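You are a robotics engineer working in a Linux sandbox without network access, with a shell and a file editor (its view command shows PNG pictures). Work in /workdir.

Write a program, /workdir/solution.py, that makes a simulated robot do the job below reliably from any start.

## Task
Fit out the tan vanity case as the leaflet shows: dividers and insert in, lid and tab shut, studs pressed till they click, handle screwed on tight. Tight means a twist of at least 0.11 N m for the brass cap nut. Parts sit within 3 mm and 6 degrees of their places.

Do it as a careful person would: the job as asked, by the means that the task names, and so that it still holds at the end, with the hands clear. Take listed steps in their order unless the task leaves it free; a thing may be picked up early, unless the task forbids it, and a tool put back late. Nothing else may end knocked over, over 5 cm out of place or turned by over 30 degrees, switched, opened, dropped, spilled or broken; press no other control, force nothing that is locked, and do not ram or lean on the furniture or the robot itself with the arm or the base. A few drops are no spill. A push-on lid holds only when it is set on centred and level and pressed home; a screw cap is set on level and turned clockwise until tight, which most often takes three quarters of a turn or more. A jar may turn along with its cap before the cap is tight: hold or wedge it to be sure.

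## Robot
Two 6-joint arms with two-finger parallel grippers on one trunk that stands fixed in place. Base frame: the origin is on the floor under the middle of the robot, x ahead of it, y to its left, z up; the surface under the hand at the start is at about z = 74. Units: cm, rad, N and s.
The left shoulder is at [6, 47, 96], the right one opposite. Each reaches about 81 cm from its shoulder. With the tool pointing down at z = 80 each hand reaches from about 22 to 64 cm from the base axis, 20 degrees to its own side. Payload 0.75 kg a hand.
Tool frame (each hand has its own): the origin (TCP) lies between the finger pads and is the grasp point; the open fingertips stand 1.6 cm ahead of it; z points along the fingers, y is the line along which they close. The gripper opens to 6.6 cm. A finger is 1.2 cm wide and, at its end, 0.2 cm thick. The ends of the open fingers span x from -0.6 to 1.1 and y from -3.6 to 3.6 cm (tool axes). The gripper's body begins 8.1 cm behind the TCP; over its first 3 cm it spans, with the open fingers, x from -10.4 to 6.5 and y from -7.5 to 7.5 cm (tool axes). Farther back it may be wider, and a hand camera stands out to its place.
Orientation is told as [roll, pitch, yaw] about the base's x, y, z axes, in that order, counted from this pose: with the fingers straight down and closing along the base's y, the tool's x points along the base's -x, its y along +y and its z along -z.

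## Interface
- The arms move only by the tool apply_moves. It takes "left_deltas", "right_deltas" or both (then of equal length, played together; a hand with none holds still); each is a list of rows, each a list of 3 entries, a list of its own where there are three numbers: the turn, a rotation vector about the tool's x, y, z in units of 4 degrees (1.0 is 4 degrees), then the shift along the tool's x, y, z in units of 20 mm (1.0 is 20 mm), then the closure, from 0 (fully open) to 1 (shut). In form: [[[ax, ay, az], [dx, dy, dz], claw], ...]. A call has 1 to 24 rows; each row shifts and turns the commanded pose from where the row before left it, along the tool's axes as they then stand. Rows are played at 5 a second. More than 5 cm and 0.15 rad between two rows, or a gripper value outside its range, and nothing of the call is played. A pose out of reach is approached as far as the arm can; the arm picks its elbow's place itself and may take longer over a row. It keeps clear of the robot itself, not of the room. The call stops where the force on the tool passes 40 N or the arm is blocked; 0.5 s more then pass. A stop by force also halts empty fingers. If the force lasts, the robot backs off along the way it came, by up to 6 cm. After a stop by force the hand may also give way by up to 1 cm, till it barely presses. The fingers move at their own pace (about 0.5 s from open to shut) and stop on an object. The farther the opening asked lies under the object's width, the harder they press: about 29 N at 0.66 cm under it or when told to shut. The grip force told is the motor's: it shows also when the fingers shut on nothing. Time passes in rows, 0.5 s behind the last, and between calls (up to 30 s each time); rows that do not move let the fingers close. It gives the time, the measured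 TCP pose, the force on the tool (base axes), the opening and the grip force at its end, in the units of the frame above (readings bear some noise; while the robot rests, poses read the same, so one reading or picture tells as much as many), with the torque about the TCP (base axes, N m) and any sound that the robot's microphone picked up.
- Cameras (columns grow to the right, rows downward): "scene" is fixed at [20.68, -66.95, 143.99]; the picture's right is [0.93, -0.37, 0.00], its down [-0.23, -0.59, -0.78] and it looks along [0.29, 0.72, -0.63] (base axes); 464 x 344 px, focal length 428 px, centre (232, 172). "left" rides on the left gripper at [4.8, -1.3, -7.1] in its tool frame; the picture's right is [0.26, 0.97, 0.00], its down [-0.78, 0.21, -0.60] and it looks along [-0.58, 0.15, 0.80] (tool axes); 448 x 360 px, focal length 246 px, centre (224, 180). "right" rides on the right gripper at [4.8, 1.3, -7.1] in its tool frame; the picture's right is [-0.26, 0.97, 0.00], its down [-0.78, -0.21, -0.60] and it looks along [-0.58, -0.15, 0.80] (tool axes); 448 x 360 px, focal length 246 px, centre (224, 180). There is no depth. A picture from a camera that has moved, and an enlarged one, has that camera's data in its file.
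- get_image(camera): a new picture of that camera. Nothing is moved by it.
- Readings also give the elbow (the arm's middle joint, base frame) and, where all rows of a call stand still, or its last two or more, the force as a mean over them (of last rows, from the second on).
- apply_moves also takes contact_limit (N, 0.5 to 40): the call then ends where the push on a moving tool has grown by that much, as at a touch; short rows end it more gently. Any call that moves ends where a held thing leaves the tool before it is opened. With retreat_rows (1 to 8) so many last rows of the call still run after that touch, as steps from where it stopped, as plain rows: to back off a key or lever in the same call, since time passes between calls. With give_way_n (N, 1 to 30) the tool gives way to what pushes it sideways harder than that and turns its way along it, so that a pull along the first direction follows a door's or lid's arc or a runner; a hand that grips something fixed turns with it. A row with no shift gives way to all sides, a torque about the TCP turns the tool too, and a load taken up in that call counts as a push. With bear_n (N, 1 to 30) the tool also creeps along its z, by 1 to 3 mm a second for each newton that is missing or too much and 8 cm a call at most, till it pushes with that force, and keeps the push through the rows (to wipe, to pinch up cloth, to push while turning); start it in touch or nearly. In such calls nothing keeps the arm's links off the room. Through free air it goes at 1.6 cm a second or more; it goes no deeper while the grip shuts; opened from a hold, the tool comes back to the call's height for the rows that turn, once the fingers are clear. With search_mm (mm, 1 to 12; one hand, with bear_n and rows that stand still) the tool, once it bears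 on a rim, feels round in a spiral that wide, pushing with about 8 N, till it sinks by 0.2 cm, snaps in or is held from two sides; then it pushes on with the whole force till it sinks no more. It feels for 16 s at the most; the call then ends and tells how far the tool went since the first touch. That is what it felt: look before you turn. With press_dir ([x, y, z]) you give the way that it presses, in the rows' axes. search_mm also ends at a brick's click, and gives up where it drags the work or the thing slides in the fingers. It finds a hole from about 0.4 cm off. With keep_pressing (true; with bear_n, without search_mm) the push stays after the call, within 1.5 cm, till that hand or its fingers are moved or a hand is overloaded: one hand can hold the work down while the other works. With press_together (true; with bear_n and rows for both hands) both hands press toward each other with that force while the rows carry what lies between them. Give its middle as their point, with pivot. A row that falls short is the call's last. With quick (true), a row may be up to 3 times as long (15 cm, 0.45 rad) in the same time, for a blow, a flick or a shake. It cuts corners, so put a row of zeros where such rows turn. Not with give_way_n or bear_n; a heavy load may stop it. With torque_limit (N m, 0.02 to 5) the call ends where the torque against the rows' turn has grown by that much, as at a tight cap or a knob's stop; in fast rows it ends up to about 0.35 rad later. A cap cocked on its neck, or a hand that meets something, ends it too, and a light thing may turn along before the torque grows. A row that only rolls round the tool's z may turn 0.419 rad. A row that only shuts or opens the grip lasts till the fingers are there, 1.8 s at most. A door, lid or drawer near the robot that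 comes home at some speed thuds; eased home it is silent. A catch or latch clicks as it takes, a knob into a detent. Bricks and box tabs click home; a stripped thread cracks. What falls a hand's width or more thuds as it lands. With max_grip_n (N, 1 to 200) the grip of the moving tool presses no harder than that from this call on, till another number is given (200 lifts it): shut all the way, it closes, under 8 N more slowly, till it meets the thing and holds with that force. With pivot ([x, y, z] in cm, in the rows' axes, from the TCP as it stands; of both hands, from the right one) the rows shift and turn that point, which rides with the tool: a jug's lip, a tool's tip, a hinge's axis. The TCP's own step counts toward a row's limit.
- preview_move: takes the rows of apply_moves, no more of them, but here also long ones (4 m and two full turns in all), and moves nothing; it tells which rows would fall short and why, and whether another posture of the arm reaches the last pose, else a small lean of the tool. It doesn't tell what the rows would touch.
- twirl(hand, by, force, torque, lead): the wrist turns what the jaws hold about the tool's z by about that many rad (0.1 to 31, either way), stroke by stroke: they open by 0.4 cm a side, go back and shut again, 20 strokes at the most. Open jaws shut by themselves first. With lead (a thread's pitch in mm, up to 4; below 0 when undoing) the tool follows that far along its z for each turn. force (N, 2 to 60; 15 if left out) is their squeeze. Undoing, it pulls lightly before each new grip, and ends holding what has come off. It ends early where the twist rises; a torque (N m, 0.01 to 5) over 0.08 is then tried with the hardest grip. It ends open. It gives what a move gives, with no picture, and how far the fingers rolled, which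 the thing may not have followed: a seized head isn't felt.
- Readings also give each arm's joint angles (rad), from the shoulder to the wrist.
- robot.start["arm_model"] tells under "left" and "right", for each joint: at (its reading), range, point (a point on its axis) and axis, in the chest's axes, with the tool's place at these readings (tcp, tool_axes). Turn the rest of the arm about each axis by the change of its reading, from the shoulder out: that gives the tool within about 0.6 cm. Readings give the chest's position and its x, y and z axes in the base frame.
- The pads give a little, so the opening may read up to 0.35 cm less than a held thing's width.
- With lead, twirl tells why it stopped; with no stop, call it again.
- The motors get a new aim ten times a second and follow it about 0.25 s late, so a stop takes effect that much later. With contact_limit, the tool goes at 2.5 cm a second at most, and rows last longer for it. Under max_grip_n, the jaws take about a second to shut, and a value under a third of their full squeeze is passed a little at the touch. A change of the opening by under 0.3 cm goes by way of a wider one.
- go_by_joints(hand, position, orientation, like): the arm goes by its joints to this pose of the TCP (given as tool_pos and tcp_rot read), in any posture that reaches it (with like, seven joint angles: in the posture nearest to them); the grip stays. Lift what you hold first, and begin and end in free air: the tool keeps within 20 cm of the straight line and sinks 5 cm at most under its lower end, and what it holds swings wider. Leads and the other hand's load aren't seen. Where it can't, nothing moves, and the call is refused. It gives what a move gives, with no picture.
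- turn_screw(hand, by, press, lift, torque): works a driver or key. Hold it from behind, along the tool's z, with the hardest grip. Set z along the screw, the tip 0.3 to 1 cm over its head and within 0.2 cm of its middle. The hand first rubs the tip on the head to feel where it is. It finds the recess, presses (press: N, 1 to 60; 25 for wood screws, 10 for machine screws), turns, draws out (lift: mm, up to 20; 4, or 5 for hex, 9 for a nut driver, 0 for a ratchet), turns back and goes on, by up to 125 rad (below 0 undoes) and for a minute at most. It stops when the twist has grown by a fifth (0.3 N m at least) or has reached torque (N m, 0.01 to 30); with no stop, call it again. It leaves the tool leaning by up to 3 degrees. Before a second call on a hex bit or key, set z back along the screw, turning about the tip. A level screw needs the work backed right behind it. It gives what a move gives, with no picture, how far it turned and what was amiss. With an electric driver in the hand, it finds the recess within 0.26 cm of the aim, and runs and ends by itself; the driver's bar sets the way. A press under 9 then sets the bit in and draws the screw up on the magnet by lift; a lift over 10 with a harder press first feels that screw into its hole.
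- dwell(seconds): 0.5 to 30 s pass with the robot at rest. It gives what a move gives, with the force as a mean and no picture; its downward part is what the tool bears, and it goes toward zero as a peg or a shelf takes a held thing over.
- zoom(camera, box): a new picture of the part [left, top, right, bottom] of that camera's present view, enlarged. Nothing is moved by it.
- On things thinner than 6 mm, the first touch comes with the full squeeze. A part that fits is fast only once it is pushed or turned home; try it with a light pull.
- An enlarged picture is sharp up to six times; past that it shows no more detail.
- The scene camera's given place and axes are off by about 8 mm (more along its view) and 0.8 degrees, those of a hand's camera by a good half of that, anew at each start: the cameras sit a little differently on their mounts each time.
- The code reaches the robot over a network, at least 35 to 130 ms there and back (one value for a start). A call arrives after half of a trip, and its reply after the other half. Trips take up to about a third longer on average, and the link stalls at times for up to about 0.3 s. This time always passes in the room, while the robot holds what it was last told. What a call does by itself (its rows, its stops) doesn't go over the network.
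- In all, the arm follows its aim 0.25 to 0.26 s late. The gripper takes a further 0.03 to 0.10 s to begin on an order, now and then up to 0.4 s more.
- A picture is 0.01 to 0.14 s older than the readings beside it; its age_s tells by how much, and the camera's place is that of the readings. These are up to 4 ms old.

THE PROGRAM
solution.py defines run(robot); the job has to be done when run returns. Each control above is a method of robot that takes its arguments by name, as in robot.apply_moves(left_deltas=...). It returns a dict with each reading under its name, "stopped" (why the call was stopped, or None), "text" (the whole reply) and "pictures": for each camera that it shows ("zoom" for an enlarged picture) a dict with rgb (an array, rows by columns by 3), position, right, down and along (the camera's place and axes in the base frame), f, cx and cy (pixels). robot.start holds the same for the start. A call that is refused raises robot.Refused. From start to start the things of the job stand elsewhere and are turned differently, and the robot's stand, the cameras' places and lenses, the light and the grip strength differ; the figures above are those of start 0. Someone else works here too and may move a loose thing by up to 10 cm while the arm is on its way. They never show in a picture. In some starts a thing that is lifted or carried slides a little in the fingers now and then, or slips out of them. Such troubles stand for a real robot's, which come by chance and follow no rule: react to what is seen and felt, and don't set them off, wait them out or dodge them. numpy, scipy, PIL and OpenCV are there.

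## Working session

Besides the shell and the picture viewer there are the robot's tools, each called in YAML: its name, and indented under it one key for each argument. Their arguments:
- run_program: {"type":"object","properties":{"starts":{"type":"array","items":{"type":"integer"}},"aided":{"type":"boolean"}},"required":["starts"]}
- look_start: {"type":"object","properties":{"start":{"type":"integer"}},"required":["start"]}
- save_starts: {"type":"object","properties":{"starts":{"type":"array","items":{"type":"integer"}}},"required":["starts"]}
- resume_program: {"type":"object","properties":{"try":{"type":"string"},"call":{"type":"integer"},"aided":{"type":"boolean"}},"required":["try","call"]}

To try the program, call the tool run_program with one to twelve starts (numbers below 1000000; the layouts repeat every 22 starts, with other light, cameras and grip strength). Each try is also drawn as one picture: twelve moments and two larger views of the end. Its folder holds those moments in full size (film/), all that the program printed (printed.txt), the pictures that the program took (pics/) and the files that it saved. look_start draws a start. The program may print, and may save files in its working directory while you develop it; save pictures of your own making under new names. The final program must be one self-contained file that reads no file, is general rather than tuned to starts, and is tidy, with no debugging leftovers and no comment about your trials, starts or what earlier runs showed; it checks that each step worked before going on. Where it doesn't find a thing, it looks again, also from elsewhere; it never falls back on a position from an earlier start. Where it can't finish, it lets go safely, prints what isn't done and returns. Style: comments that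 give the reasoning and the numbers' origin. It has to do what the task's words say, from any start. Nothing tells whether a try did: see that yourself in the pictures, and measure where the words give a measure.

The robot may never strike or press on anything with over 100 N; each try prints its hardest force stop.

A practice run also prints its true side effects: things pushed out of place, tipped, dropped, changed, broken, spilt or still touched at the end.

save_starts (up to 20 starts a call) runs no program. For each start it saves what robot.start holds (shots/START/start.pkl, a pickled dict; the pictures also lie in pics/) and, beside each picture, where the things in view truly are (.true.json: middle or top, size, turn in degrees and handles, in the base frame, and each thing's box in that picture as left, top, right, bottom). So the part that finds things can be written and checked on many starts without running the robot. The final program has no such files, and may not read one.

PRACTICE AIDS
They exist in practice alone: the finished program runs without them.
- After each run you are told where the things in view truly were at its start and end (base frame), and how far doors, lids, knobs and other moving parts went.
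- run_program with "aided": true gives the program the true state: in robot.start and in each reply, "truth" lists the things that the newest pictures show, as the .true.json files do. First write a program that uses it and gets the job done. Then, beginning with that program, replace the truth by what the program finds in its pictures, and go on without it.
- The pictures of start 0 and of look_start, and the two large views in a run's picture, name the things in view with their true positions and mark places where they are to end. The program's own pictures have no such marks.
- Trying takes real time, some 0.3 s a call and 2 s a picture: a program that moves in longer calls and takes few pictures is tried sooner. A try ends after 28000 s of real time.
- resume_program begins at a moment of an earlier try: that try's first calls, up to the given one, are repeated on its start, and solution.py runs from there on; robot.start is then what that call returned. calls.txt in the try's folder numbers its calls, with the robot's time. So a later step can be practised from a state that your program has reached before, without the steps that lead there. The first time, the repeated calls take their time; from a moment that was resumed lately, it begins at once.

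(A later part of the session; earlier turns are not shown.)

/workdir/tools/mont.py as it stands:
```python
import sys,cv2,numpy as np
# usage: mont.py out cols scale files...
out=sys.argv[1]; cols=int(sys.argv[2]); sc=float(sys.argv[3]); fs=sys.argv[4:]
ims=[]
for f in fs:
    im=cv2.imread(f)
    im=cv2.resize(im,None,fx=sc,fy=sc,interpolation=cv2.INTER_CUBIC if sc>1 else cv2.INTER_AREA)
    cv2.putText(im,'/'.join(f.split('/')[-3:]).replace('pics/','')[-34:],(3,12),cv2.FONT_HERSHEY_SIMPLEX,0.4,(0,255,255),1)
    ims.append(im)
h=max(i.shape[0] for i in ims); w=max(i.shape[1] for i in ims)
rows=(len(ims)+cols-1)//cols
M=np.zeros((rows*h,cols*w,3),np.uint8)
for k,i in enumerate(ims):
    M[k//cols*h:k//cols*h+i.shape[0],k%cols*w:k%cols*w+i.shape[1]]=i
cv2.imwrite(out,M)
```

View /workdir/tmp/m.png

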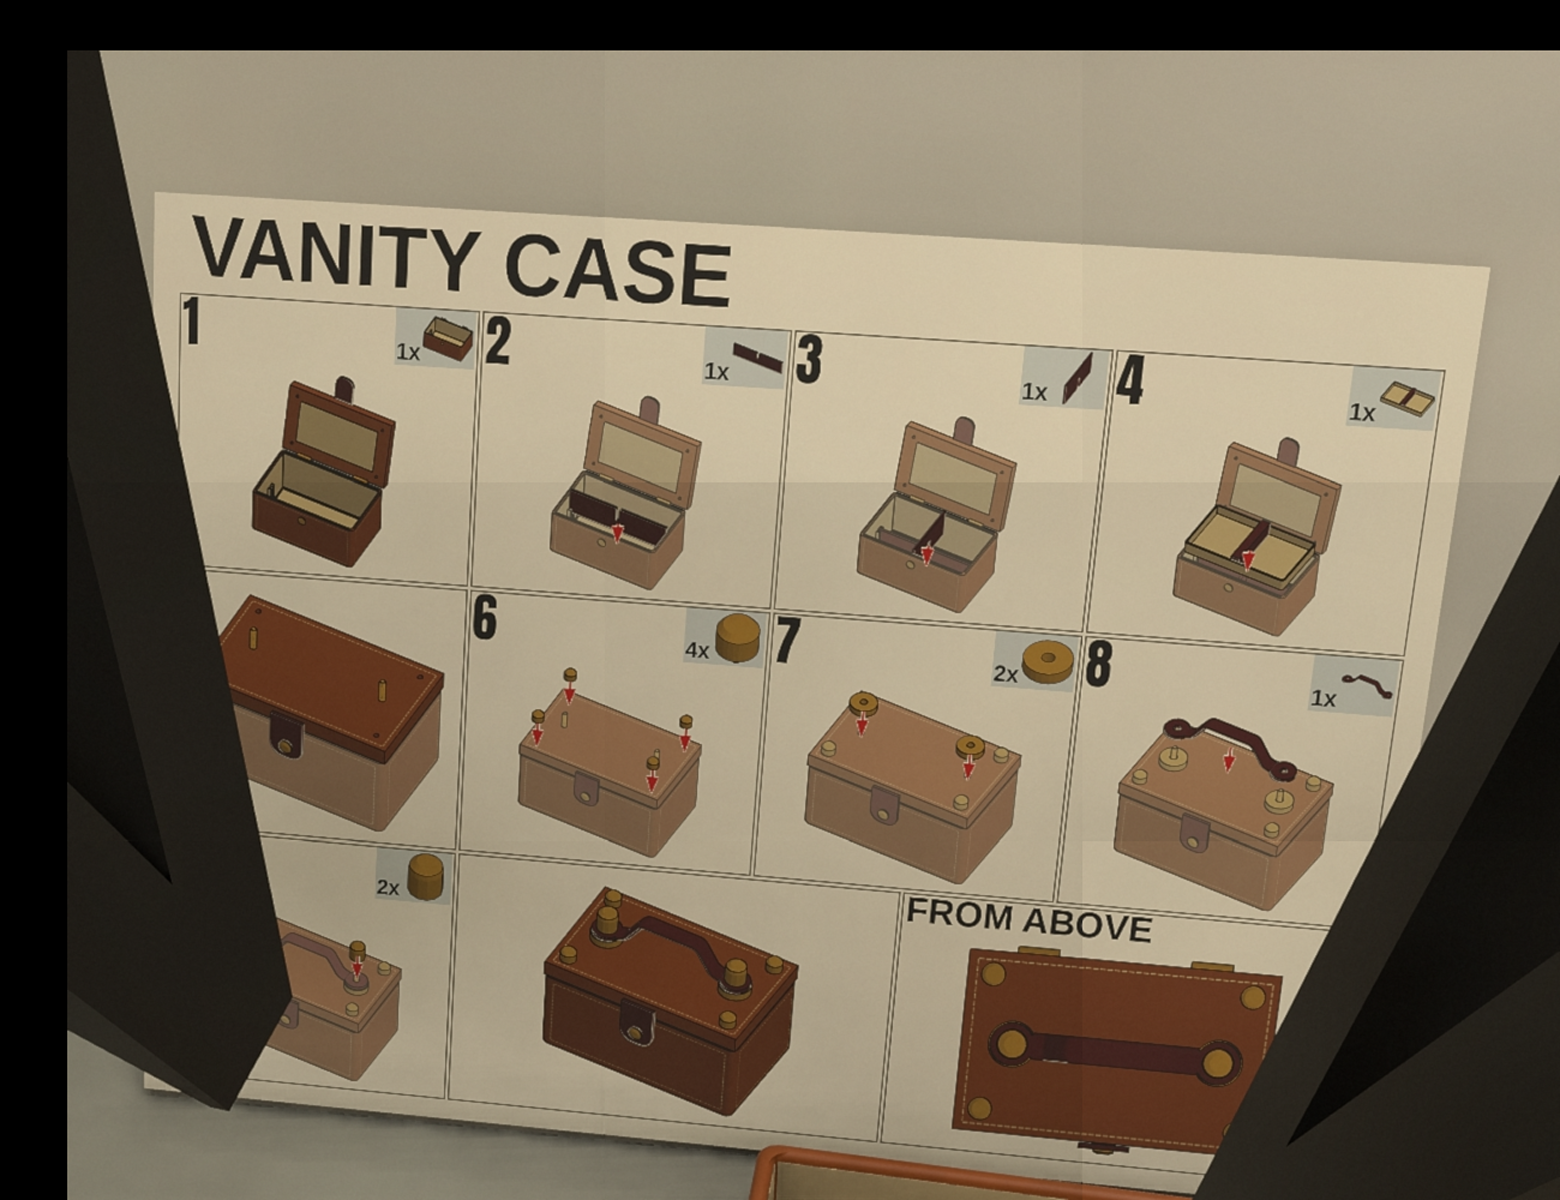

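```bash
cd /workdir; mkdir -p src exp; cat > exp/base.py <<'E'
import time, pickle
import numpy as np, cv2
from scipy.spatial.transform import Rotation as Rot
DOWN = np.diag([-1.0, 1.0, -1.0])
def rotv(v): return cv2.Rodrigues(np.asarray(v, float))[0]
def logr(R): return Rot.from_matrix(R).as_rotvec()
def pose(R, p):
    T = np.eye(4); T[:3, :3] = R; T[:3, 3] = p; return T
def inv(T): return pose(T[:3, :3].T, -T[:3, :3].T @ T[:3, 3])
def rz(a): return rotv([0, 0, a])
def ry(a): return rotv([0, a, 0])
def rx(a): return rotv([a, 0, 0])
JI = [0, 1, 3, 4, 5, 6]
class Kin:
    def __init__(s, m, chest=(0, 0, 96.0)):
        s.at = np.array(m['at'])[JI]; s.range = np.array(m['range'])[JI]
        s.pt = np.array(m['point'])[JI] + chest
        s.ax = np.array(m['axis'])[JI]; s.ax /= np.linalg.norm(s.ax, axis=1)[:, None]
        u, _, v = np.linalg.svd(np.array(m['tool_axes']).T)
        s.T0 = pose(u @ v, np.array(m['tcp']) + chest)
    def fk(s, q, jac=False):
        T = np.eye(4); A = []; P = []
        for a, p, d in zip(s.ax, s.pt, q - s.at):
            A.append(T[:3, :3] @ a); P.append(T[:3, :3] @ p + T[:3, 3])
            R = rotv(a * d); T = T @ pose(R, p - R @ p)
        T = T @ s.T0
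        if not jac: return T
        A = np.array(A); P = np.array(P)
        s.A, s.P = A, P
        return T, np.vstack([np.cross(A, T[:3, 3] - P).T, A.T])
    def ik(s, T, q):
        q = np.array(q, float)
        for _ in range(60):
            F, J = s.fk(q, True)
            e = np.r_[T[:3, 3] - F[:3, 3], logr(T[:3, :3] @ F[:3, :3].T)]
            w = np.array([1, 1, 1, 20, 20, 20.])
            if np.linalg.norm(e * w) < 1e-4: return q
            Jw = J * w[:, None]
            d = np.linalg.solve(Jw.T @ Jw + 1e-2 * np.eye(6), Jw.T @ (e * w))
            q += d * min(1, 0.4 / np.abs(d).max())
            q = np.clip(q, s.range[:, 0], s.range[:, 1])
        return None
def read_pose(r, h):
    return pose(Rot.from_euler('xyz', r[h + '_tcp_rot']).as_matrix() @ DOWN, r[h + '_tool_pos'])
class Log:
    def __init__(s, robot):
        s.robot = robot; s.start = robot.start; s.Refused = robot.Refused
        s.log = [('start', {}, s.strip(robot.start))]
    def strip(s, r):
        r = dict(r); r['pictures'] = {k: {a: b for a, b in v.items() if a != 'rgb'} for k, v in r.get('pictures', {}).items()}
        return r
    def __getattr__(s, n):
        def f(**k):
            r = getattr(s.robot, n)(**k); s.log.append((n, k, s.strip(r))); return r
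        return f
    def save(s): pickle.dump(s.log, open('log.pkl', 'wb'))
class Arm:
    def __init__(s, robot, h):
        s.r = robot; s.h = h; s.k = Kin(robot.start['arm_model'][h]); s.take(robot.start); s.cmd = s.T.copy(); s.claw = 0
    def take(s, r):
        s.last = r; s.T = read_pose(r, s.h); s.q = np.array(r[s.h + '_joint angles'])[JI]
    def rows(s, poses, claw=None):
        out = []
        if claw is not None: s.claw = claw
        for T in poses:
            D = inv(s.cmd) @ T
            out.append([(logr(D[:3, :3]) / np.radians(4)).tolist(), (D[:3, 3] / 2).tolist(), s.claw]); s.cmd = T.copy()
        return out
    def play(s, poses, claw=None, **k):
        rows = s.rows(poses, claw)
        for i in range(0, len(rows), 24):
            r = s.r.apply_moves(**{s.h + '_deltas': rows[i:i + 24]}, **k); s.take(r)
            if r['stopped']: print('STOP', r['stopped']); s.cmd = s.T.copy(); break
        return r
    def line(s, T, step=3.0, turn=0.12, claw=None, **k):
        d = T[:3, 3] - s.cmd[:3, 3]; w = logr(T[:3, :3] @ s.cmd[:3, :3].T)
        n = int(max(1, np.ceil(np.linalg.norm(d) / step), np.ceil(np.linalg.norm(w) / turn)))
        return s.play([pose(rotv(w * i / n) @ s.cmd[:3, :3], s.cmd[:3, 3] + d * i / n) for i in range(1, n + 1)], claw, **k)
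def run(robot):
    L = Log(robot)
    try: main(L)
    finally: L.save()
E
cat > exp/e1.py <<'E'
def main(robot):
    L=Arm(robot,'left'); R=Arm(robot,'right')
    rng=np.random.default_rng(0)
    R.line(pose(DOWN,[28,-35,106]))
    def tour(A,pts):
        for x,y,z,yaw,pit,rol in pts:
            T=pose(rz(np.radians(yaw))@ry(np.radians(pit))@rx(np.radians(rol))@DOWN,[x,y,z])
            if A.k.ik(T,A.q) is None: print('no ik',x,y,z); continue
            A.line(T)
            robot.get_image(camera=A.h)
    tour(L,[(30,10,104,0,0,0),(30,10,104,-40,0,0),(30,10,104,-80,0,0),(35,15,104,-80,20,0),(40,15,104,-120,10,0),(45,15,104,-160,0,0),(45,25,102,-120,0,15),(40,30,102,-90,0,-15),(30,30,100,-60,0,0),(22,25,98,-30,10,0),(22,10,100,0,10,-10),(25,0,100,30,10,0),(30,-2,102,60,0,-10),(40,0,102,80,10,-20),(50,10,103,-20,20,-30),(55,20,103,-90,0,20),(55,30,103,-130,0,0),(50,40,100,-100,-10,0),(30,35,106,0,0,0)])
    tour(R,[(30,-10,104,0,0,0),(30,-10,104,40,0,0),(30,-10,104,80,0,0),(35,-15,104,80,20,0),(40,-15,104,120,10,0),(45,-15,104,160,0,0),(45,-25,102,120,0,-15),(40,-30,102,90,0,15),(30,-30,100,60,0,0),(22,-25,98,30,10,0),(22,-10,100,0,10,10),(25,0,100,-30,10,0),(30,2,102,-60,0,10),(40,0,102,-80,10,20),(50,-10,103,20,20,30),(55,-20,103,90,0,-20),(55,-30,103,130,0,0),(50,-40,100,100,-10,0),(30,-35,106,0,0,0)])
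    # friction: single-joint staircases
    L.line(pose(DOWN,[42,20,103]))
    q=L.k.ik(L.cmd,L.q)
    for j in range(6):
        for d in [1,1,1,1,0,-1,-1,-1,-1,-1,-1,1,1]:
            q[j]+=d*0.006
            L.play([L.k.fk(q)]*3)
E
cat exp/base.py exp/e1.py > solution.py
```

```text
(no output)
```

run_program:
  starts: [3,5]
  aided: true

```text
start 3: the program ran to its end; ended at 170 s after 154 calls; force stops 0; side effects: none; picture: runs/004_start3/film.png
truly, at the start (base frame, cm): tan vanity case middle [54.0, 5.3, 77.9], turned 95.0 degrees; long divider middle [30.8, 26.4, 76.8], turned 19.0 degrees; short divider middle [32.2, 22.2, 76.8], turned 19.0 degrees; cream jewellery insert middle [37.5, 2.6, 75.3], turned -117.0 degrees; leather handle middle [50.4, 23.7, 75.5], turned -4.0 degrees; brass handle collar middle [48.2, -14.2, 75.3], turned -15.0 degrees; brass handle collar middle [31.1, -27.5, 74.3], turned -152.0 degrees; brass cap nut middle [26.9, -15.2, 75.0], turned 175.0 degrees; brass cap nut middle [58.3, -20.9, 75.0], turned 167.0 degrees; brass corner stud middle [24.6, -0.5, 74.8], turned 128.0 degrees; brass corner stud middle [23.0, -4.4, 74.8], turned -76.0 degrees; brass corner stud middle [33.4, 16.6, 74.8], turned -19.0 degrees; brass corner stud middle [55.5, -7.3, 74.8], turned 81.0 degrees; closing tab middle [44.8, 4.5, 94.7], turned to 85.0 degrees (shut 0.0, open 100.0); vanity case lid middle [46.5, 4.6, 87.1], turned to 102.0 degrees (shut 0.0, open 102.0); divider stand middle [31.5, 24.3, 75.0], turned -71.0 degrees
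truly, at the end (base frame, cm): tan vanity case middle [54.0, 5.3, 77.9], turned 95.0 degrees; long divider middle [30.8, 26.4, 76.8], turned 19.0 degrees; short divider middle [32.2, 22.2, 76.8], turned 19.0 degrees; cream jewellery insert middle [37.5, 2.6, 75.3], turned -117.0 degrees; leather handle middle [50.4, 23.7, 75.5], turned -4.0 degrees; brass handle collar middle [48.2, -14.2, 75.3], turned -15.0 degrees; brass handle collar middle [31.1, -27.5, 74.3], turned -152.0 degrees; brass cap nut middle [26.9, -15.2, 75.0], turned 175.0 degrees; brass cap nut middle [58.3, -20.9, 75.0], turned 167.0 degrees; brass corner stud middle [24.6, -0.5, 74.8], turned 128.0 degrees; brass corner stud middle [23.0, -4.4, 74.8], turned -76.0 degrees; brass corner stud middle [33.4, 16.6, 74.8], turned -19.0 degrees; brass corner stud middle [55.5, -7.3, 74.8], turned 81.0 degrees; closing tab middle [44.8, 4.5, 94.7], turned to 85.0 degrees (shut 0.0, open 100.0); vanity case lid middle [46.5, 4.6, 87.1], turned to 102.0 degrees (shut 0.0, open 102.0); divider stand middle [31.5, 24.3, 75.0], turned -71.0 degrees
truly, parts that move: closing tab turns from 0 (shut) to 100 (open) degrees: 85 at the start, 85 to 85 on the way, 85 at the end; vanity case lid turns from 0 (shut) to 102 (open) degrees: 102 at the start, 102 to 102 on the way, 102 at the end
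no ik 50 10 103
no ik 50 -10 103

start 5: the program ran to its end; ended at 182 s after 154 calls; force stops 0; side effects: none; picture: runs/004_start5/film.png
truly, at the start (base frame, cm): tan vanity case middle [44.9, 18.1, 77.9], turned 84.0 degrees; long divider middle [47.1, 39.4, 76.8], turned 2.0 degrees; short divider middle [47.3, 35.0, 76.8], turned 2.0 degrees; cream jewellery insert middle [30.6, 9.2, 75.3], turned -100.0 degrees; leather handle middle [30.7, 29.3, 75.5], turned -60.0 degrees; brass handle collar middle [58.9, 6.9, 74.3], turned -120.0 degrees; brass handle collar middle [36.9, -14.5, 75.3], turned -136.0 degrees; brass cap nut middle [45.6, -12.4, 76.0], turned -23.0 degrees; brass cap nut middle [59.3, -21.5, 75.0], turned -102.0 degrees; brass corner stud middle [63.3, -13.0, 74.8], turned 66.0 degrees; brass corner stud middle [39.9, -0.3, 74.8], turned 6.0 degrees; brass corner stud middle [26.4, -3.8, 74.8], turned -98.0 degrees; brass corner stud middle [42.5, 5.5, 74.8], turned 170.0 degrees; closing tab middle [35.7, 19.1, 94.7], turned to 85.0 degrees (shut 0.0, open 100.0); vanity case lid middle [37.4, 19.0, 87.1], turned to 102.0 degrees (shut 0.0, open 102.0); divider stand middle [47.2, 37.2, 75.0], turned -88.0 degrees
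truly, at the end (base frame, cm): tan vanity case middle [44.9, 18.1, 77.9], turned 84.0 degrees; long divider middle [47.1, 39.4, 76.8], turned 2.0 degrees; short divider middle [47.3, 35.0, 76.8], turned 2.0 degrees; cream jewellery insert middle [30.6, 9.2, 75.3], turned -100.0 degrees; leather handle middle [30.7, 29.3, 75.5], turned -60.0 degrees; brass handle collar middle [58.9, 6.9, 74.3], turned -120.0 degrees; brass handle collar middle [36.9, -14.5, 75.3], turned -136.0 degrees; brass cap nut middle [45.6, -12.4, 76.0], turned -23.0 degrees; brass cap nut middle [59.3, -21.5, 75.0], turned -102.0 degrees; brass corner stud middle [63.3, -13.0, 74.8], turned 66.0 degrees; brass corner stud middle [39.9, -0.3, 74.8], turned 6.0 degrees; brass corner stud middle [26.4, -3.8, 74.8], turned -98.0 degrees; brass corner stud middle [42.5, 5.5, 74.8], turned 170.0 degrees; closing tab middle [35.7, 19.1, 94.7], turned to 85.0 degrees (shut 0.0, open 100.0); vanity case lid middle [37.4, 19.0, 87.1], turned to 102.0 degrees (shut 0.0, open 102.0); white paint trough middle [28.7, -34.5, 75.5], turned -90.0 degrees
truly, parts that move: closing tab turns from 0 (shut) to 100 (open) degrees: 85 at the start, 85 to 85 on the way, 85 at the end; vanity case lid turns from 0 (shut) to 102 (open) degrees: 102 at the start, 102 to 102 on the way, 102 at the end
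no ik 50 10 103
no ik 50 -10 103
```

```bash
cd /workdir; ls runs/*; tail runs/00[45]*/printed.txt
```

```text
runs/002_start0:
calls.txt
film
film.png
pics
printed.txt
solution.py

runs/003_start3:
calls.txt
film
film.png
pics
printed.txt
solution.py

runs/004_start3:
calls.txt
film
film.png
log.pkl
pics
printed.txt
solution.py

runs/004_start5:
calls.txt
film
film.png
log.pkl
pics
printed.txt
solution.py
==> runs/004_start3/printed.txt <==
no ik 50 10 103
no ik 50 -10 103

==> runs/004_start5/printed.txt <==
no ik 50 10 103
no ik 50 -10 103
```

```bash
cd /workdir; ls -la --time-style=full-iso runs/004_start3/pics | sed -n '8,12p;80,90p';  cat > exp/a1.py <<'E'
import sys; sys.path.insert(0,'exp')
from base import *
from scipy.optimize import least_squares
np.set_printoptions(precision=2,suppress=True,linewidth=200)
for d in sys.argv[1:]:
    log=pickle.load(open(d+'/log.pkl','rb'))
    st=log[0][2]; K={h:Kin(st['arm_model'][h]) for h in('left','right')}
    last=st; out=[]
    for n,k,r in log:
        if n=='apply_moves': last=r
        if n=='get_image':
            h=k['camera']; p=r['pictures'][h]
            C=pose(np.c_[p['right'],p['down'],p['along']],p['position'])
            T=read_pose(last,h); q=np.array(last[h+'_joint angles'])[JI]
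            obs=[]
            for t in r['truth']:
                if 'box' not in t or 'size' not in t or t['tilt']: continue
                b=t['box']
                if b[0]<2 or b[1]<2 or b[2]>445 or b[3]>357: continue
                if t['name'].startswith('brass'): obs.append((t['centre'],[(b[0]+b[2])/2,(b[1]+b[3])/2]))
            print(h,len(obs),len(r['truth']),(K[h].fk(q)-T)[:3,3],(inv(T)@C)[:3,3])
    print(r.get('truth'))
E
python3 exp/a1.py runs/004_start3 | head -40; python3 tools/mont.py tmp/m.png 6 0.7 $(ls runs/004_start3/pics/*left.png | head -18)
```

```text
-rw-r--r-- 1 agent agent    195 1970-01-01 00:00:00.000000000 +0000 000_scene.json
-rw-r--r-- 1 agent agent 279095 1970-01-01 00:00:00.000000000 +0000 000_scene.png
-rw-r--r-- 1 agent agent    193 1970-01-01 00:00:00.000000000 +0000 003_left.json
-rw-r--r-- 1 agent agent 220647 1970-01-01 00:00:00.000000000 +0000 003_left.png
-rw-r--r-- 1 agent agent    194 1970-01-01 00:00:00.000000000 +0000 005_left.json
-rw-r--r-- 1 agent agent    196 1970-01-01 00:00:00.000000000 +0000 087_right.json
-rw-r--r-- 1 agent agent 216323 1970-01-01 00:00:00.000000000 +0000 087_right.png
left 0 16 [0.01 0.01 0.01] [ 4.82 -1.24 -7.07]
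left 0 16 [0.   0.   0.02] [ 4.84 -1.32 -7.06]
left 0 16 [-0.03 -0.01 -0.01] [ 4.79 -1.28 -7.06]
left 0 16 [ 0.01 -0.01  0.02] [ 4.76 -1.32 -7.04]
left 0 16 [-0.02 -0.   -0.05] [ 4.75 -1.28 -7.04]
left 0 16 [0.01 0.   0.02] [ 4.79 -1.25 -7.05]
left 0 16 [-0.02  0.03 -0.05] [ 4.79 -1.35 -7.05]
left 0 16 [ 0.03  0.   -0.02] [ 4.78 -1.28 -7.03]
left 0 16 [0.01 0.01 0.02] [ 4.84 -1.33 -7.02]
left 0 16 [ 0.01  0.03 -0.01] [ 4.78 -1.32 -7.04]
left 0 16 [0.03 0.01 0.02] [ 4.83 -1.3  -7.04]
left 0 16 [ 0.01  0.01 -0.05] [ 4.85 -1.29 -7.02]
left 0 16 [ 0.03  0.03 -0.05] [ 4.82 -1.27 -7.04]
left 0 16 [-0.05 -0.01 -0.02] [ 4.81 -1.23 -7.07]
left 0 16 [ 0.03  0.03 -0.04] [ 4.8  -1.31 -7.04]
left 0 16 [-0.   -0.05  0.01] [ 4.76 -1.26 -7.04]
left 0 16 [ 0.   -0.05  0.  ] [ 4.79 -1.33 -7.01]
left 0 16 [ 0.01 -0.01 -0.03] [ 4.85 -1.27 -7.04]
right 0 16 [-0.03  0.03 -0.01] [ 4.74  1.33 -7.03]
right 0 16 [0.01 0.02 0.01] [ 4.77  1.26 -7.03]
right 0 16 [-0.01  0.    0.  ] [ 4.76  1.23 -7.04]
right 0 16 [-0.01 -0.02  0.04] [ 4.75  1.25 -7.03]
right 0 16 [ 0.06 -0.01  0.02] [ 4.77  1.17 -7.04]
right 0 16 [ 0.05 -0.03  0.  ] [ 4.85  1.2  -7.05]
right 0 16 [ 0.01 -0.05 -0.  ] [ 4.8   1.29 -6.99]
right 0 16 [ 0.02 -0.04  0.03] [ 4.74  1.23 -7.05]
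right 0 16 [-0.01 -0.   -0.01] [ 4.78  1.25 -6.99]
right 0 16 [-0.02  0.02 -0.  ] [ 4.75  1.32 -7.01]
right 0 16 [-0.02  0.02 -0.01] [ 4.72  1.36 -7.04]
right 0 16 [ 0.04  0.   -0.03] [ 4.78  1.37 -7.06]
right 0 16 [ 0.06 -0.02  0.02] [ 4.8   1.33 -6.98]
right 0 16 [-0.01  0.01 -0.02] [ 4.82  1.31 -7.02]
right 0 16 [0.01 0.02 0.  ] [ 4.73  1.24 -7.01]
right 0 16 [-0.02  0.01  0.06] [ 4.81  1.22 -7.04]
right 0 16 [0.01 0.03 0.03] [ 4.77  1.23 -7.02]
right 0 16 [-0.01  0.03  0.01] [ 4.77  1.28 -7.03]
[{'name': 'tan vanity case', 'centre': [54.0, 5.3, 77.9], 'size': [18.0, 11.0, 7.8], 'yaw': 95.0, 'tilt': 0, 'foot_top_z': [74.0, 81.8]}, {'name': 'long divider', 'centre': [30.8, 26.4, 76.8], 'size': [16.8, 0.4, 4.4], 'yaw': 19.0, 'tilt': 0, 'foot_top_z': [74.6, 79.0]}, {'name': 'short divider', 'centre': [32.2, 22.2, 76.8], 'size': [9.8, 0.4, 4.4], 'yaw': 19.0, 'tilt': 0, 'foot_top_z': [74.6, 79.0]}, {'name': 'cream jewellery insert', 'centre': [37.5, 2.6, 75.3], 'size': [16.7, 9.7, 2.6], 'yaw': -117.0, 'tilt': 0, 'foot_top_z': [74.0, 76.6]}, {'name': 'leather handle', 'centre': [50.4, 23.7, 75.5], 'size': [14.6, 2.6, 3.0], 'yaw': -4.0, 'tilt': 0, 'foot_top_z': [74.0, 77.0]}, {'name': 'brass handle collar', 'centre': [48.2, -14.2, 75.3], 'size': [2.8, 2.8, 0.7], 'yaw': -15.0, 'tilt': 0, 'foot_top_z': [75.0, 75.7]}, {'name': 'brass handle collar', 'centre': [31.1, -27.5, 74.3], 'size': [2.8, 2.8, 0.7], 'yaw': -152.0, 'tilt': 0, 'foot_top_z': [74.0, 74.7]}, {'name': 'brass cap nut', 'centre': [26.9, -15.2, 75.0], 'size': [1.8, 1.8, 2.0], 'yaw': 175.0, 'tilt': 0, 'foot_top_z': [74.0, 76.0]}, {'name': 'brass cap nut', 'centre': [58.3, -20.9, 75.0], 'size': [1.8, 1.8, 2.0], 'yaw': 167.0, 'tilt': 0, 'foot_top_z': [74.0, 76.0]}, {'name': 'brass corner stud', 'centre': [24.6, -0.5,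 74.8], 'size': [1.4, 1.4, 1.7], 'yaw': 128.0, 'tilt': 0, 'foot_top_z': [74.0, 75.7]}, {'name': 'brass corner stud', 'centre': [23.0, -4.4, 74.8], 'size': [1.4, 1.4, 1.7], 'yaw': -76.0, 'tilt': 0, 'foot_top_z': [74.0, 75.7]}, {'name': 'brass corner stud', 'centre': [33.4, 16.6, 74.8], 'size': [1.4, 1.4, 1.7], 'yaw': -19.0, 'tilt': 0, 'foot_top_z': [74.0, 75.7]}, {'name': 'brass corner stud', 'centre': [55.5, -7.3, 74.8], 'size': [1.4, 1.4, 1.7], 'yaw': 81.0, 'tilt': 0, 'foot_top_z': [74.0, 75.7]}, {'name': 'closing tab', 'centre': [44.8, 4.5, 94.7], 'moves': 'turns', 'axis': [0.09, -1.0, 0.0], 'pivot': [45.0, 4.5, 92.7], 'now': 85.0, 'shut_open': [0.0, 100.0]}, {'name': 'vanity case lid', 'centre': [46.5, 4.6, 87.1], 'handles': [[45.0, 9.5, 92.5]], 'moves': 'turns', 'axis': [0.09, -1.0, 0.0], 'pivot': [48.4, 4.8, 81.8], 'now': 102.0, 'shut_open': [0.0, 102.0]}, {'name': 'divider stand', 'centre': [31.5, 24.3, 75.0], 'size': [7.2, 10.0, 2.0], 'yaw': -71.0, 'tilt': 0, 'foot_top_z': [74.0, 76.0]}]
```

View /workdir/tmp/m.png

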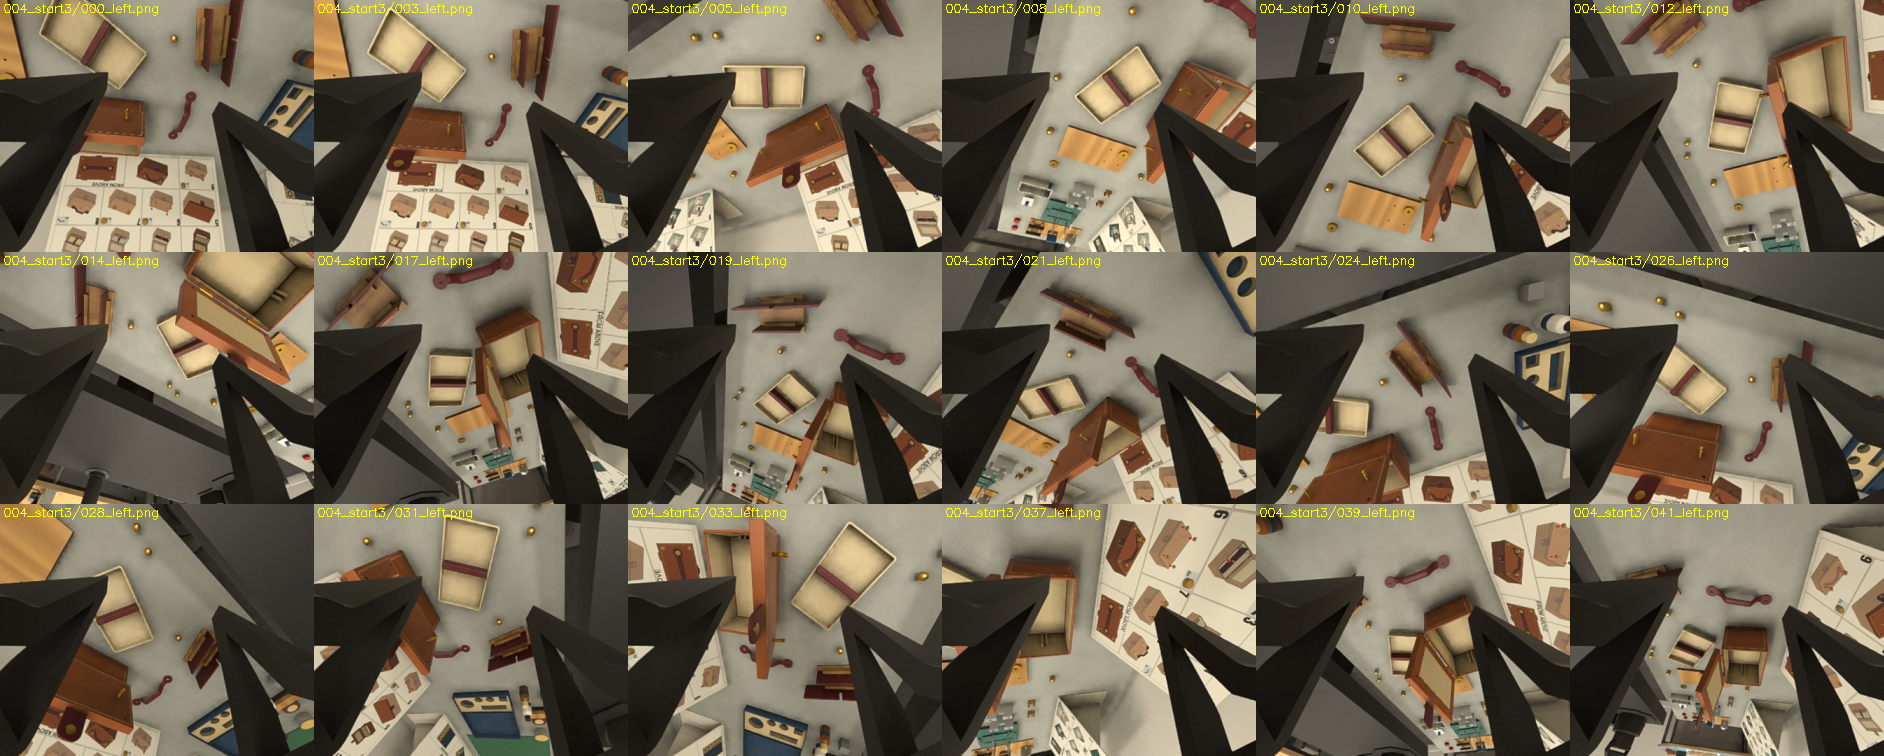

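```bash
cd /workdir; cat > exp/a2.py <<'E'
import sys; sys.path.insert(0,'exp')
from base import *
import glob,json
np.set_printoptions(precision=1,suppress=True,linewidth=200)
d=sys.argv[1]
log=pickle.load(open(d+'/log.pkl','rb'))
st=log[0][2]; K=Kin(st['arm_model']['left'])
cmd=read_pose(st,'left')
N=len(log)
for i,(n,k,r) in enumerate(log):
    if n=='apply_moves' and 'left_deltas' in k:
        for a,t,c in k['left_deltas']: cmd=cmd@pose(rotv(np.array(a)*np.radians(4)),np.array(t)*2)
        q=np.array(r['left_joint angles'])[JI]; qc=K.ik(cmd,q); qm=K.ik(read_pose(r,'left'),q)
        T,J=K.fk(qm,True); J[:3]/=100
        tau=J.T@np.r_[r['left_force'],r['left_torque']]
        if i<N-78: print(i,'e',(qm-qc)*1000,'tau',np.round(tau*10,1),'dp',(T-cmd)[:3,3]*10); q0=qc
        else:
            j=(i-(N-78))//13
            print(j,'%.1f %.1f %.2f |'%((qc-q0)[j]*1000,(qm-q0)[j]*1000,tau[j]),(qm-qc)*1000)
E
python3 exp/a2.py runs/004_start3
```

```text
2 e [-0.2 14.8  0.5 -0.1  1.3 -0.2] tau [ -2.5   5.6 -16.6  -1.1 -17.2  -0.4] dp [ 0.5 -0.6 -6.7]
4 e [ 1.4 11.7  0.8 -2.5  2.9  4.4] tau [-1.4  9.2  2.4 -1.2 -4.6 -0.1] dp [-0.  -0.2 -5.4]
6 e [ 0.8 10.7  1.3 -2.8 -0.1  5. ] tau [ 0.3  5.4 -3.8 -0.5 -6.3 -0.2] dp [ 0.5 -0.4 -5.1]
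8 e [  0.1 -13.9  17.2   7.1  -7.7   6.4] tau [ 0.8 10.6 25.2  3.3 15.  -0.3] dp [-2.4  1.1  1.2]
10 e [ 0.5 17.1 -6.8  0.8  4.2  1.8] tau [  7.7  -0.9 -27.1   0.6 -23.3   0.2] dp [ 0.8 -1.5 -6. ]
12 e [-0.8 -5.1  5.6 -0.  -0.5  2.7] tau [-1.5 16.5 31.5 -0.9 22.   0.2] dp [-0.6  1.   0.9]
14 e [ -2.2  20.1  -5.8  10.   -0.4 -12.6] tau [ -3.3  -0.6 -21.9  -1.2 -14.9   0.2] dp [ 1.8 -2.  -7. ]
16 e [ -6.9  -2.8   6.8   7.3  -4.6 -15.7] tau [ 2.6  3.5 17.1 -0.8  8.7  0. ] dp [-0.1  1.3 -0.7]
18 e [-2.5 11.3 -6.6 10.2 -0.  -8.6] tau [ -3.7  -0.4 -22.3  -1.6 -13.    0.2] dp [ 1.1 -2.3 -1.4]
20 e [  0.1 -14.2   4.9  -4.6  -7.8  -0.1] tau [ 1.3 -2.3  1.8  0.1  1.2 -0.2] dp [0.6 0.7 2.3]
22 e [  0.  -14.2  21.8  -5.   -5.1  -8. ] tau [ 1.3  3.1 22.7 -3.  15.6 -0.2] dp [-1.7  4.9 -1.2]
24 e [ -0.9 -10.    6.4  -3.9  -2.   -5.9] tau [ 7.3  9.1 26.4  1.1 19.  -0.2] dp [0.6 1.6 3. ]
26 e [ 0.2 -5.7  6.5 -2.  -2.4 -7.1] tau [-1.8 17.6 32.6  1.4 23.6  0.2] dp [-0.1  0.9  1.1]
28 e [ 0.4 25.8 -6.4  2.1  7.5 -7.4] tau [  0.4  -3.5 -28.4  -0.4 -25.    0.5] dp [  0.1  -1.2 -13.2]
30 e [-2.4 25.9 -6.  11.7  3.5  3.1] tau [ -4.7   5.4  -7.4  -1.2 -10.9   0.1] dp [  1.   -1.8 -12.9]
31 e [ -1.3  30.3 -16.7  10.4  10.8   6.9] tau [  7.6 -10.3 -34.5   0.7 -27.6   0.2] dp [  1.5  -2.4 -12. ]
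33 e [-2.4 -7.9 14.   8.4 -5.1  6.3] tau [-1.7  9.6 28.1 -1.  24.7  0.6] dp [-1.5  0.1  0. ]
35 e [-2.1 20.5  1.   8.5 -0.8 -6.3] tau [ -2.8   3.7 -23.7   0.2 -19.9   0. ] dp [ 0.7 -0.8 -9.1]
37 e [-6.5 -0.3 -1.7 11.2 -0.2 -6.6] tau [ -2.5  -1.1 -19.9  -1.1 -13.4   0.2] dp [ 0.1 -0.6  0.6]
76 e [ -5.4 -12.9  15.2   5.8  -2.9  -7.4] tau [-1.8  6.1 21.5 -0.5 13.6 -0.3] dp [-1.9  3.   1.2]
0 6.0 -0.3 0.09 | [-6.3 -6.9  5.3  5.8  1.  -2.2]
0 12.0 7.0 0.09 | [-5.  -6.1  3.5  5.8  2.  -2. ]
0 18.0 12.4 0.19 | [-5.6 -5.1  2.1  6.4  3.3 -3.5]
0 24.0 21.2 -0.43 | [-2.8 -5.1  2.   5.2  1.7  0.2]
0 24.0 21.0 0.20 | [-3.  -4.8  1.6  5.2  1.9  0.1]
0 18.0 19.1 0.18 | [ 1.1 -5.   2.5  5.2  1.1 -1.8]
0 12.0 14.5 0.45 | [ 2.5 -4.8  1.2  6.8  1.  -1.4]
0 6.0 6.6 0.10 | [ 0.6 -5.2  1.1  6.2  5.7 -2.3]
0 -0.0 1.9 0.68 | [ 1.9 -5.5  1.9  5.4  5.8 -1. ]
0 -6.0 -3.1 0.29 | [ 2.9 -4.3 -0.2  5.4  6.7 -1. ]
0 -12.0 -11.3 0.14 | [ 0.7 -5.2  0.8  4.2  5.  -1.2]
0 -6.0 -9.5 -0.21 | [-3.5 -3.5 -2.5  4.2  6.5  0.5]
0 -0.0 -3.6 0.23 | [-3.6 -3.6 -3.   6.4  6.7 -0.5]
1 6.0 -3.4 -0.82 | [-3.2 -9.4 -3.2  5.6  2.4  0.9]
1 12.0 7.1 -0.40 | [-2.9 -4.9 -2.3  5.4  2.4  1.2]
1 18.0 7.2 -1.02 | [ -3.5 -10.8  -1.2   7.   -0.1   0.6]
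1 24.0 14.2 -0.80 | [-3.5 -9.8 -1.3  7.2  1.7 -0.5]
1 24.0 15.1 -0.50 | [-2.8 -8.9 -1.7  5.6  2.4  0.2]
1 18.0 14.4 -0.87 | [-3.1 -3.6 -0.6  6.2  2.8 -0.1]
1 12.0 13.6 0.23 | [-3.   1.6  1.1  5.8  4.8 -0. ]
1 6.0 13.9 0.43 | [-3.4  7.9 -0.2  6.8  3.7 -0.4]
1 -0.0 13.9 0.45 | [-3.4 13.9 -0.9  6.8  4.3 -0.4]
1 -6.0 13.3 0.24 | [-3.1 19.3  0.   5.6  2.4 -0.2]
1 -12.0 9.2 0.59 | [-3.8 21.2  0.3  6.8  3.  -0.8]
1 -6.0 9.3 0.18 | [-5.5 15.3 -1.   7.2  1.3 -1.5]
1 -0.0 7.8 -0.17 | [-5.7  7.8  1.4  7.6 -2.3 -1.6]
2 6.0 2.1 -1.91 | [-5.   8.6 -3.9  6.8  1.7  0.1]
2 12.0 9.1 -1.95 | [-5.7  9.1 -2.9  7.4  0.  -0.8]
2 18.0 16.2 -2.07 | [-6.1  8.2 -1.8  8.2 -1.8 -1.2]
2 24.0 22.7 -2.03 | [-5.9  7.7 -1.3  8.8 -2.  -1.1]
2 24.0 23.5 -1.72 | [-5.9  7.2 -0.5  8.8 -2.3 -1.1]
2 18.0 22.9 1.48 | [-5.8  7.4  4.9  8.4  0.9 -1. ]
2 12.0 22.6 0.28 | [-5.6  7.1 10.6  7.6 -2.9 -0.8]
2 6.0 16.5 1.81 | [-5.5  6.7 10.5  7.  -2.1 -0.6]
2 0.0 5.4 1.93 | [-6.   7.3  5.4  6.7 -0.3 -6. ]
2 -6.0 -2.1 0.05 | [-5.   6.3  3.9  5.4  3.  -4.9]
2 -12.0 -1.3 0.95 | [-5.6  5.1 10.7  5.4 -1.6 -5.5]
2 -6.0 -2.8 0.15 | [-5.5  5.6  3.2  5.4 -0.6 -5.5]
2 0.0 -1.9 0.45 | [-5.4  4.8 -1.9  5.4 -0.7 -5.4]
3 6.0 8.6 -0.03 | [-4.7  6.2 -3.3  2.6 -3.  -4.6]
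3 12.0 18.0 -0.05 | [-5.5  5.6 -2.   6.   0.5 -5.3]
3 18.0 21.4 -0.16 | [-5.2  6.1 -3.   3.4  2.2 -4.8]
3 24.0 25.0 -0.18 | [-5.1  6.6 -4.4  1.   2.9 -4.7]
3 24.0 25.0 -0.11 | [-5.1  6.6 -4.4  1.   2.9 -4.7]
3 18.0 25.0 -0.11 | [-5.   6.3 -4.3  7.   3.1 -4.5]
3 12.0 19.8 -0.19 | [-4.4  5.6 -2.6  7.8  3.5 -4.1]
3 6.0 16.8 0.02 | [-4.6  4.9 -0.9 10.8 -1.5 -4.4]
3 0.0 6.6 0.18 | [-4.5  5.1  0.4  6.6 -1.6 -4.4]
3 -6.0 5.0 0.17 | [-3.8  5.4  0.2 11.  -0.6 -3.8]
3 -12.0 -5.0 -0.03 | [-5.   4.4  1.7  7.  -1.2 -3.1]
3 -6.0 -0.8 -0.09 | [-4.8  5.1  0.6  5.2 -0.2 -4.8]
3 0.0 1.4 -0.13 | [-4.3  4.8  1.2  1.4 -0.7 -4.3]
4 6.0 9.2 -0.08 | [-5.   4.4  1.8  2.7  3.2 -5. ]
4 12.0 10.1 -1.16 | [-2.9  5.2  1.3  1.2 -1.9 -0.9]
4 18.0 19.5 0.17 | [-3.2  3.9  3.4  2.6  1.5 -1.3]
4 24.0 19.7 -0.79 | [-3.   3.6  3.5  2.6 -4.3 -1.1]
4 24.0 19.7 -0.66 | [-3.   3.6  3.5  2.6 -4.3 -1.1]
4 18.0 23.4 0.74 | [-2.8  4.9  1.3  2.2  5.4 -0.9]
4 12.0 17.2 0.02 | [-3.3  2.9  3.9  3.   5.2 -1.3]
4 6.0 8.2 0.14 | [-3.3  2.3  4.9  2.8  2.2 -1.3]
4 -0.0 2.0 0.13 | [-3.4  2.6  4.4  3.   2.  -1.4]
4 -6.0 -2.2 -0.42 | [-2.8  3.9  1.5  2.4  3.8 -0.8]
4 -12.0 -6.8 0.59 | [-2.6  2.7  2.9  1.6  5.2 -0.6]
4 -6.0 -6.2 -0.18 | [-3.   3.6  1.2  5.2 -0.2 -3. ]
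4 -0.0 -4.6 -0.56 | [-3.6  3.8  1.   6.4 -4.6 -1.6]
5 6.0 5.8 -0.00 | [-3.2  3.4  2.   5.8 -1.  -0.2]
5 12.0 5.8 -0.00 | [-3.2  3.4  1.6  5.8 -0.6 -6.2]
5 18.0 10.8 -0.00 | [-3.2  3.4  1.3  5.5  2.5 -7.2]
5 24.0 16.0 -0.05 | [-3.   2.7  2.   5.8  6.  -8. ]
5 24.0 15.9 0.01 | [-3.1  3.   0.8  5.8  6.8 -8.1]
5 18.0 16.4 -0.04 | [-2.7  2.1  1.5  4.7 -0.9 -1.6]
5 12.0 13.0 0.02 | [-3.1  3.1  0.1  5.9  1.2  1. ]
5 6.0 9.0 0.03 | [-3.1  3.1  0.1  5.8  1.2  3. ]
5 0.0 4.0 0.02 | [-3.1  3.1 -0.3  5.8  1.6  4. ]
5 -6.0 -1.0 -0.00 | [-3.1  2.6  0.5  5.8  1.4  5. ]
5 -12.0 -7.0 0.02 | [-3.1  2.6  0.4  5.8  1.4  5. ]
5 -6.0 -7.0 -0.01 | [-3.1  2.6  0.4  5.8  1.4 -1. ]
5 -0.0 -7.0 0.01 | [-3.1  2.6  0.1  5.8  1.7 -7. ]
```

```bash
cd /workdir; cat > exp/a3.py <<'E'
import sys; sys.path.insert(0,'exp')
from base import *
import glob,json
d=sys.argv[1]
log=pickle.load(open(d+'/log.pkl','rb'))
tr=log[0][2]['truth']
fs=sorted(glob.glob(d+'/pics/*left.png'))[:6]+sorted(glob.glob(d+'/pics/*right.png'))[:6]
for n,f in enumerate(fs):
    p=json.load(open(f[:-3]+'json')); im=cv2.imread(f)
    R=np.c_[p['right'],p['down'],p['along']]
    for t in tr:
        x=(np.array(t['centre'])-p['position'])@R
        if x[2]>1: cv2.circle(im,(int(x[0]/x[2]*p['f']+p['cx']),int(x[1]/x[2]*p['f']+p['cy'])),3,(0,0,255),-1)
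    cv2.imwrite(f'tmp/o{n:02d}.png',im)
E
rm -f tmp/o*.png; python3 exp/a3.py runs/004_start3; python3 tools/mont.py tmp/m.png 4 0.9 tmp/o*.png
```

```text
(no output)
```

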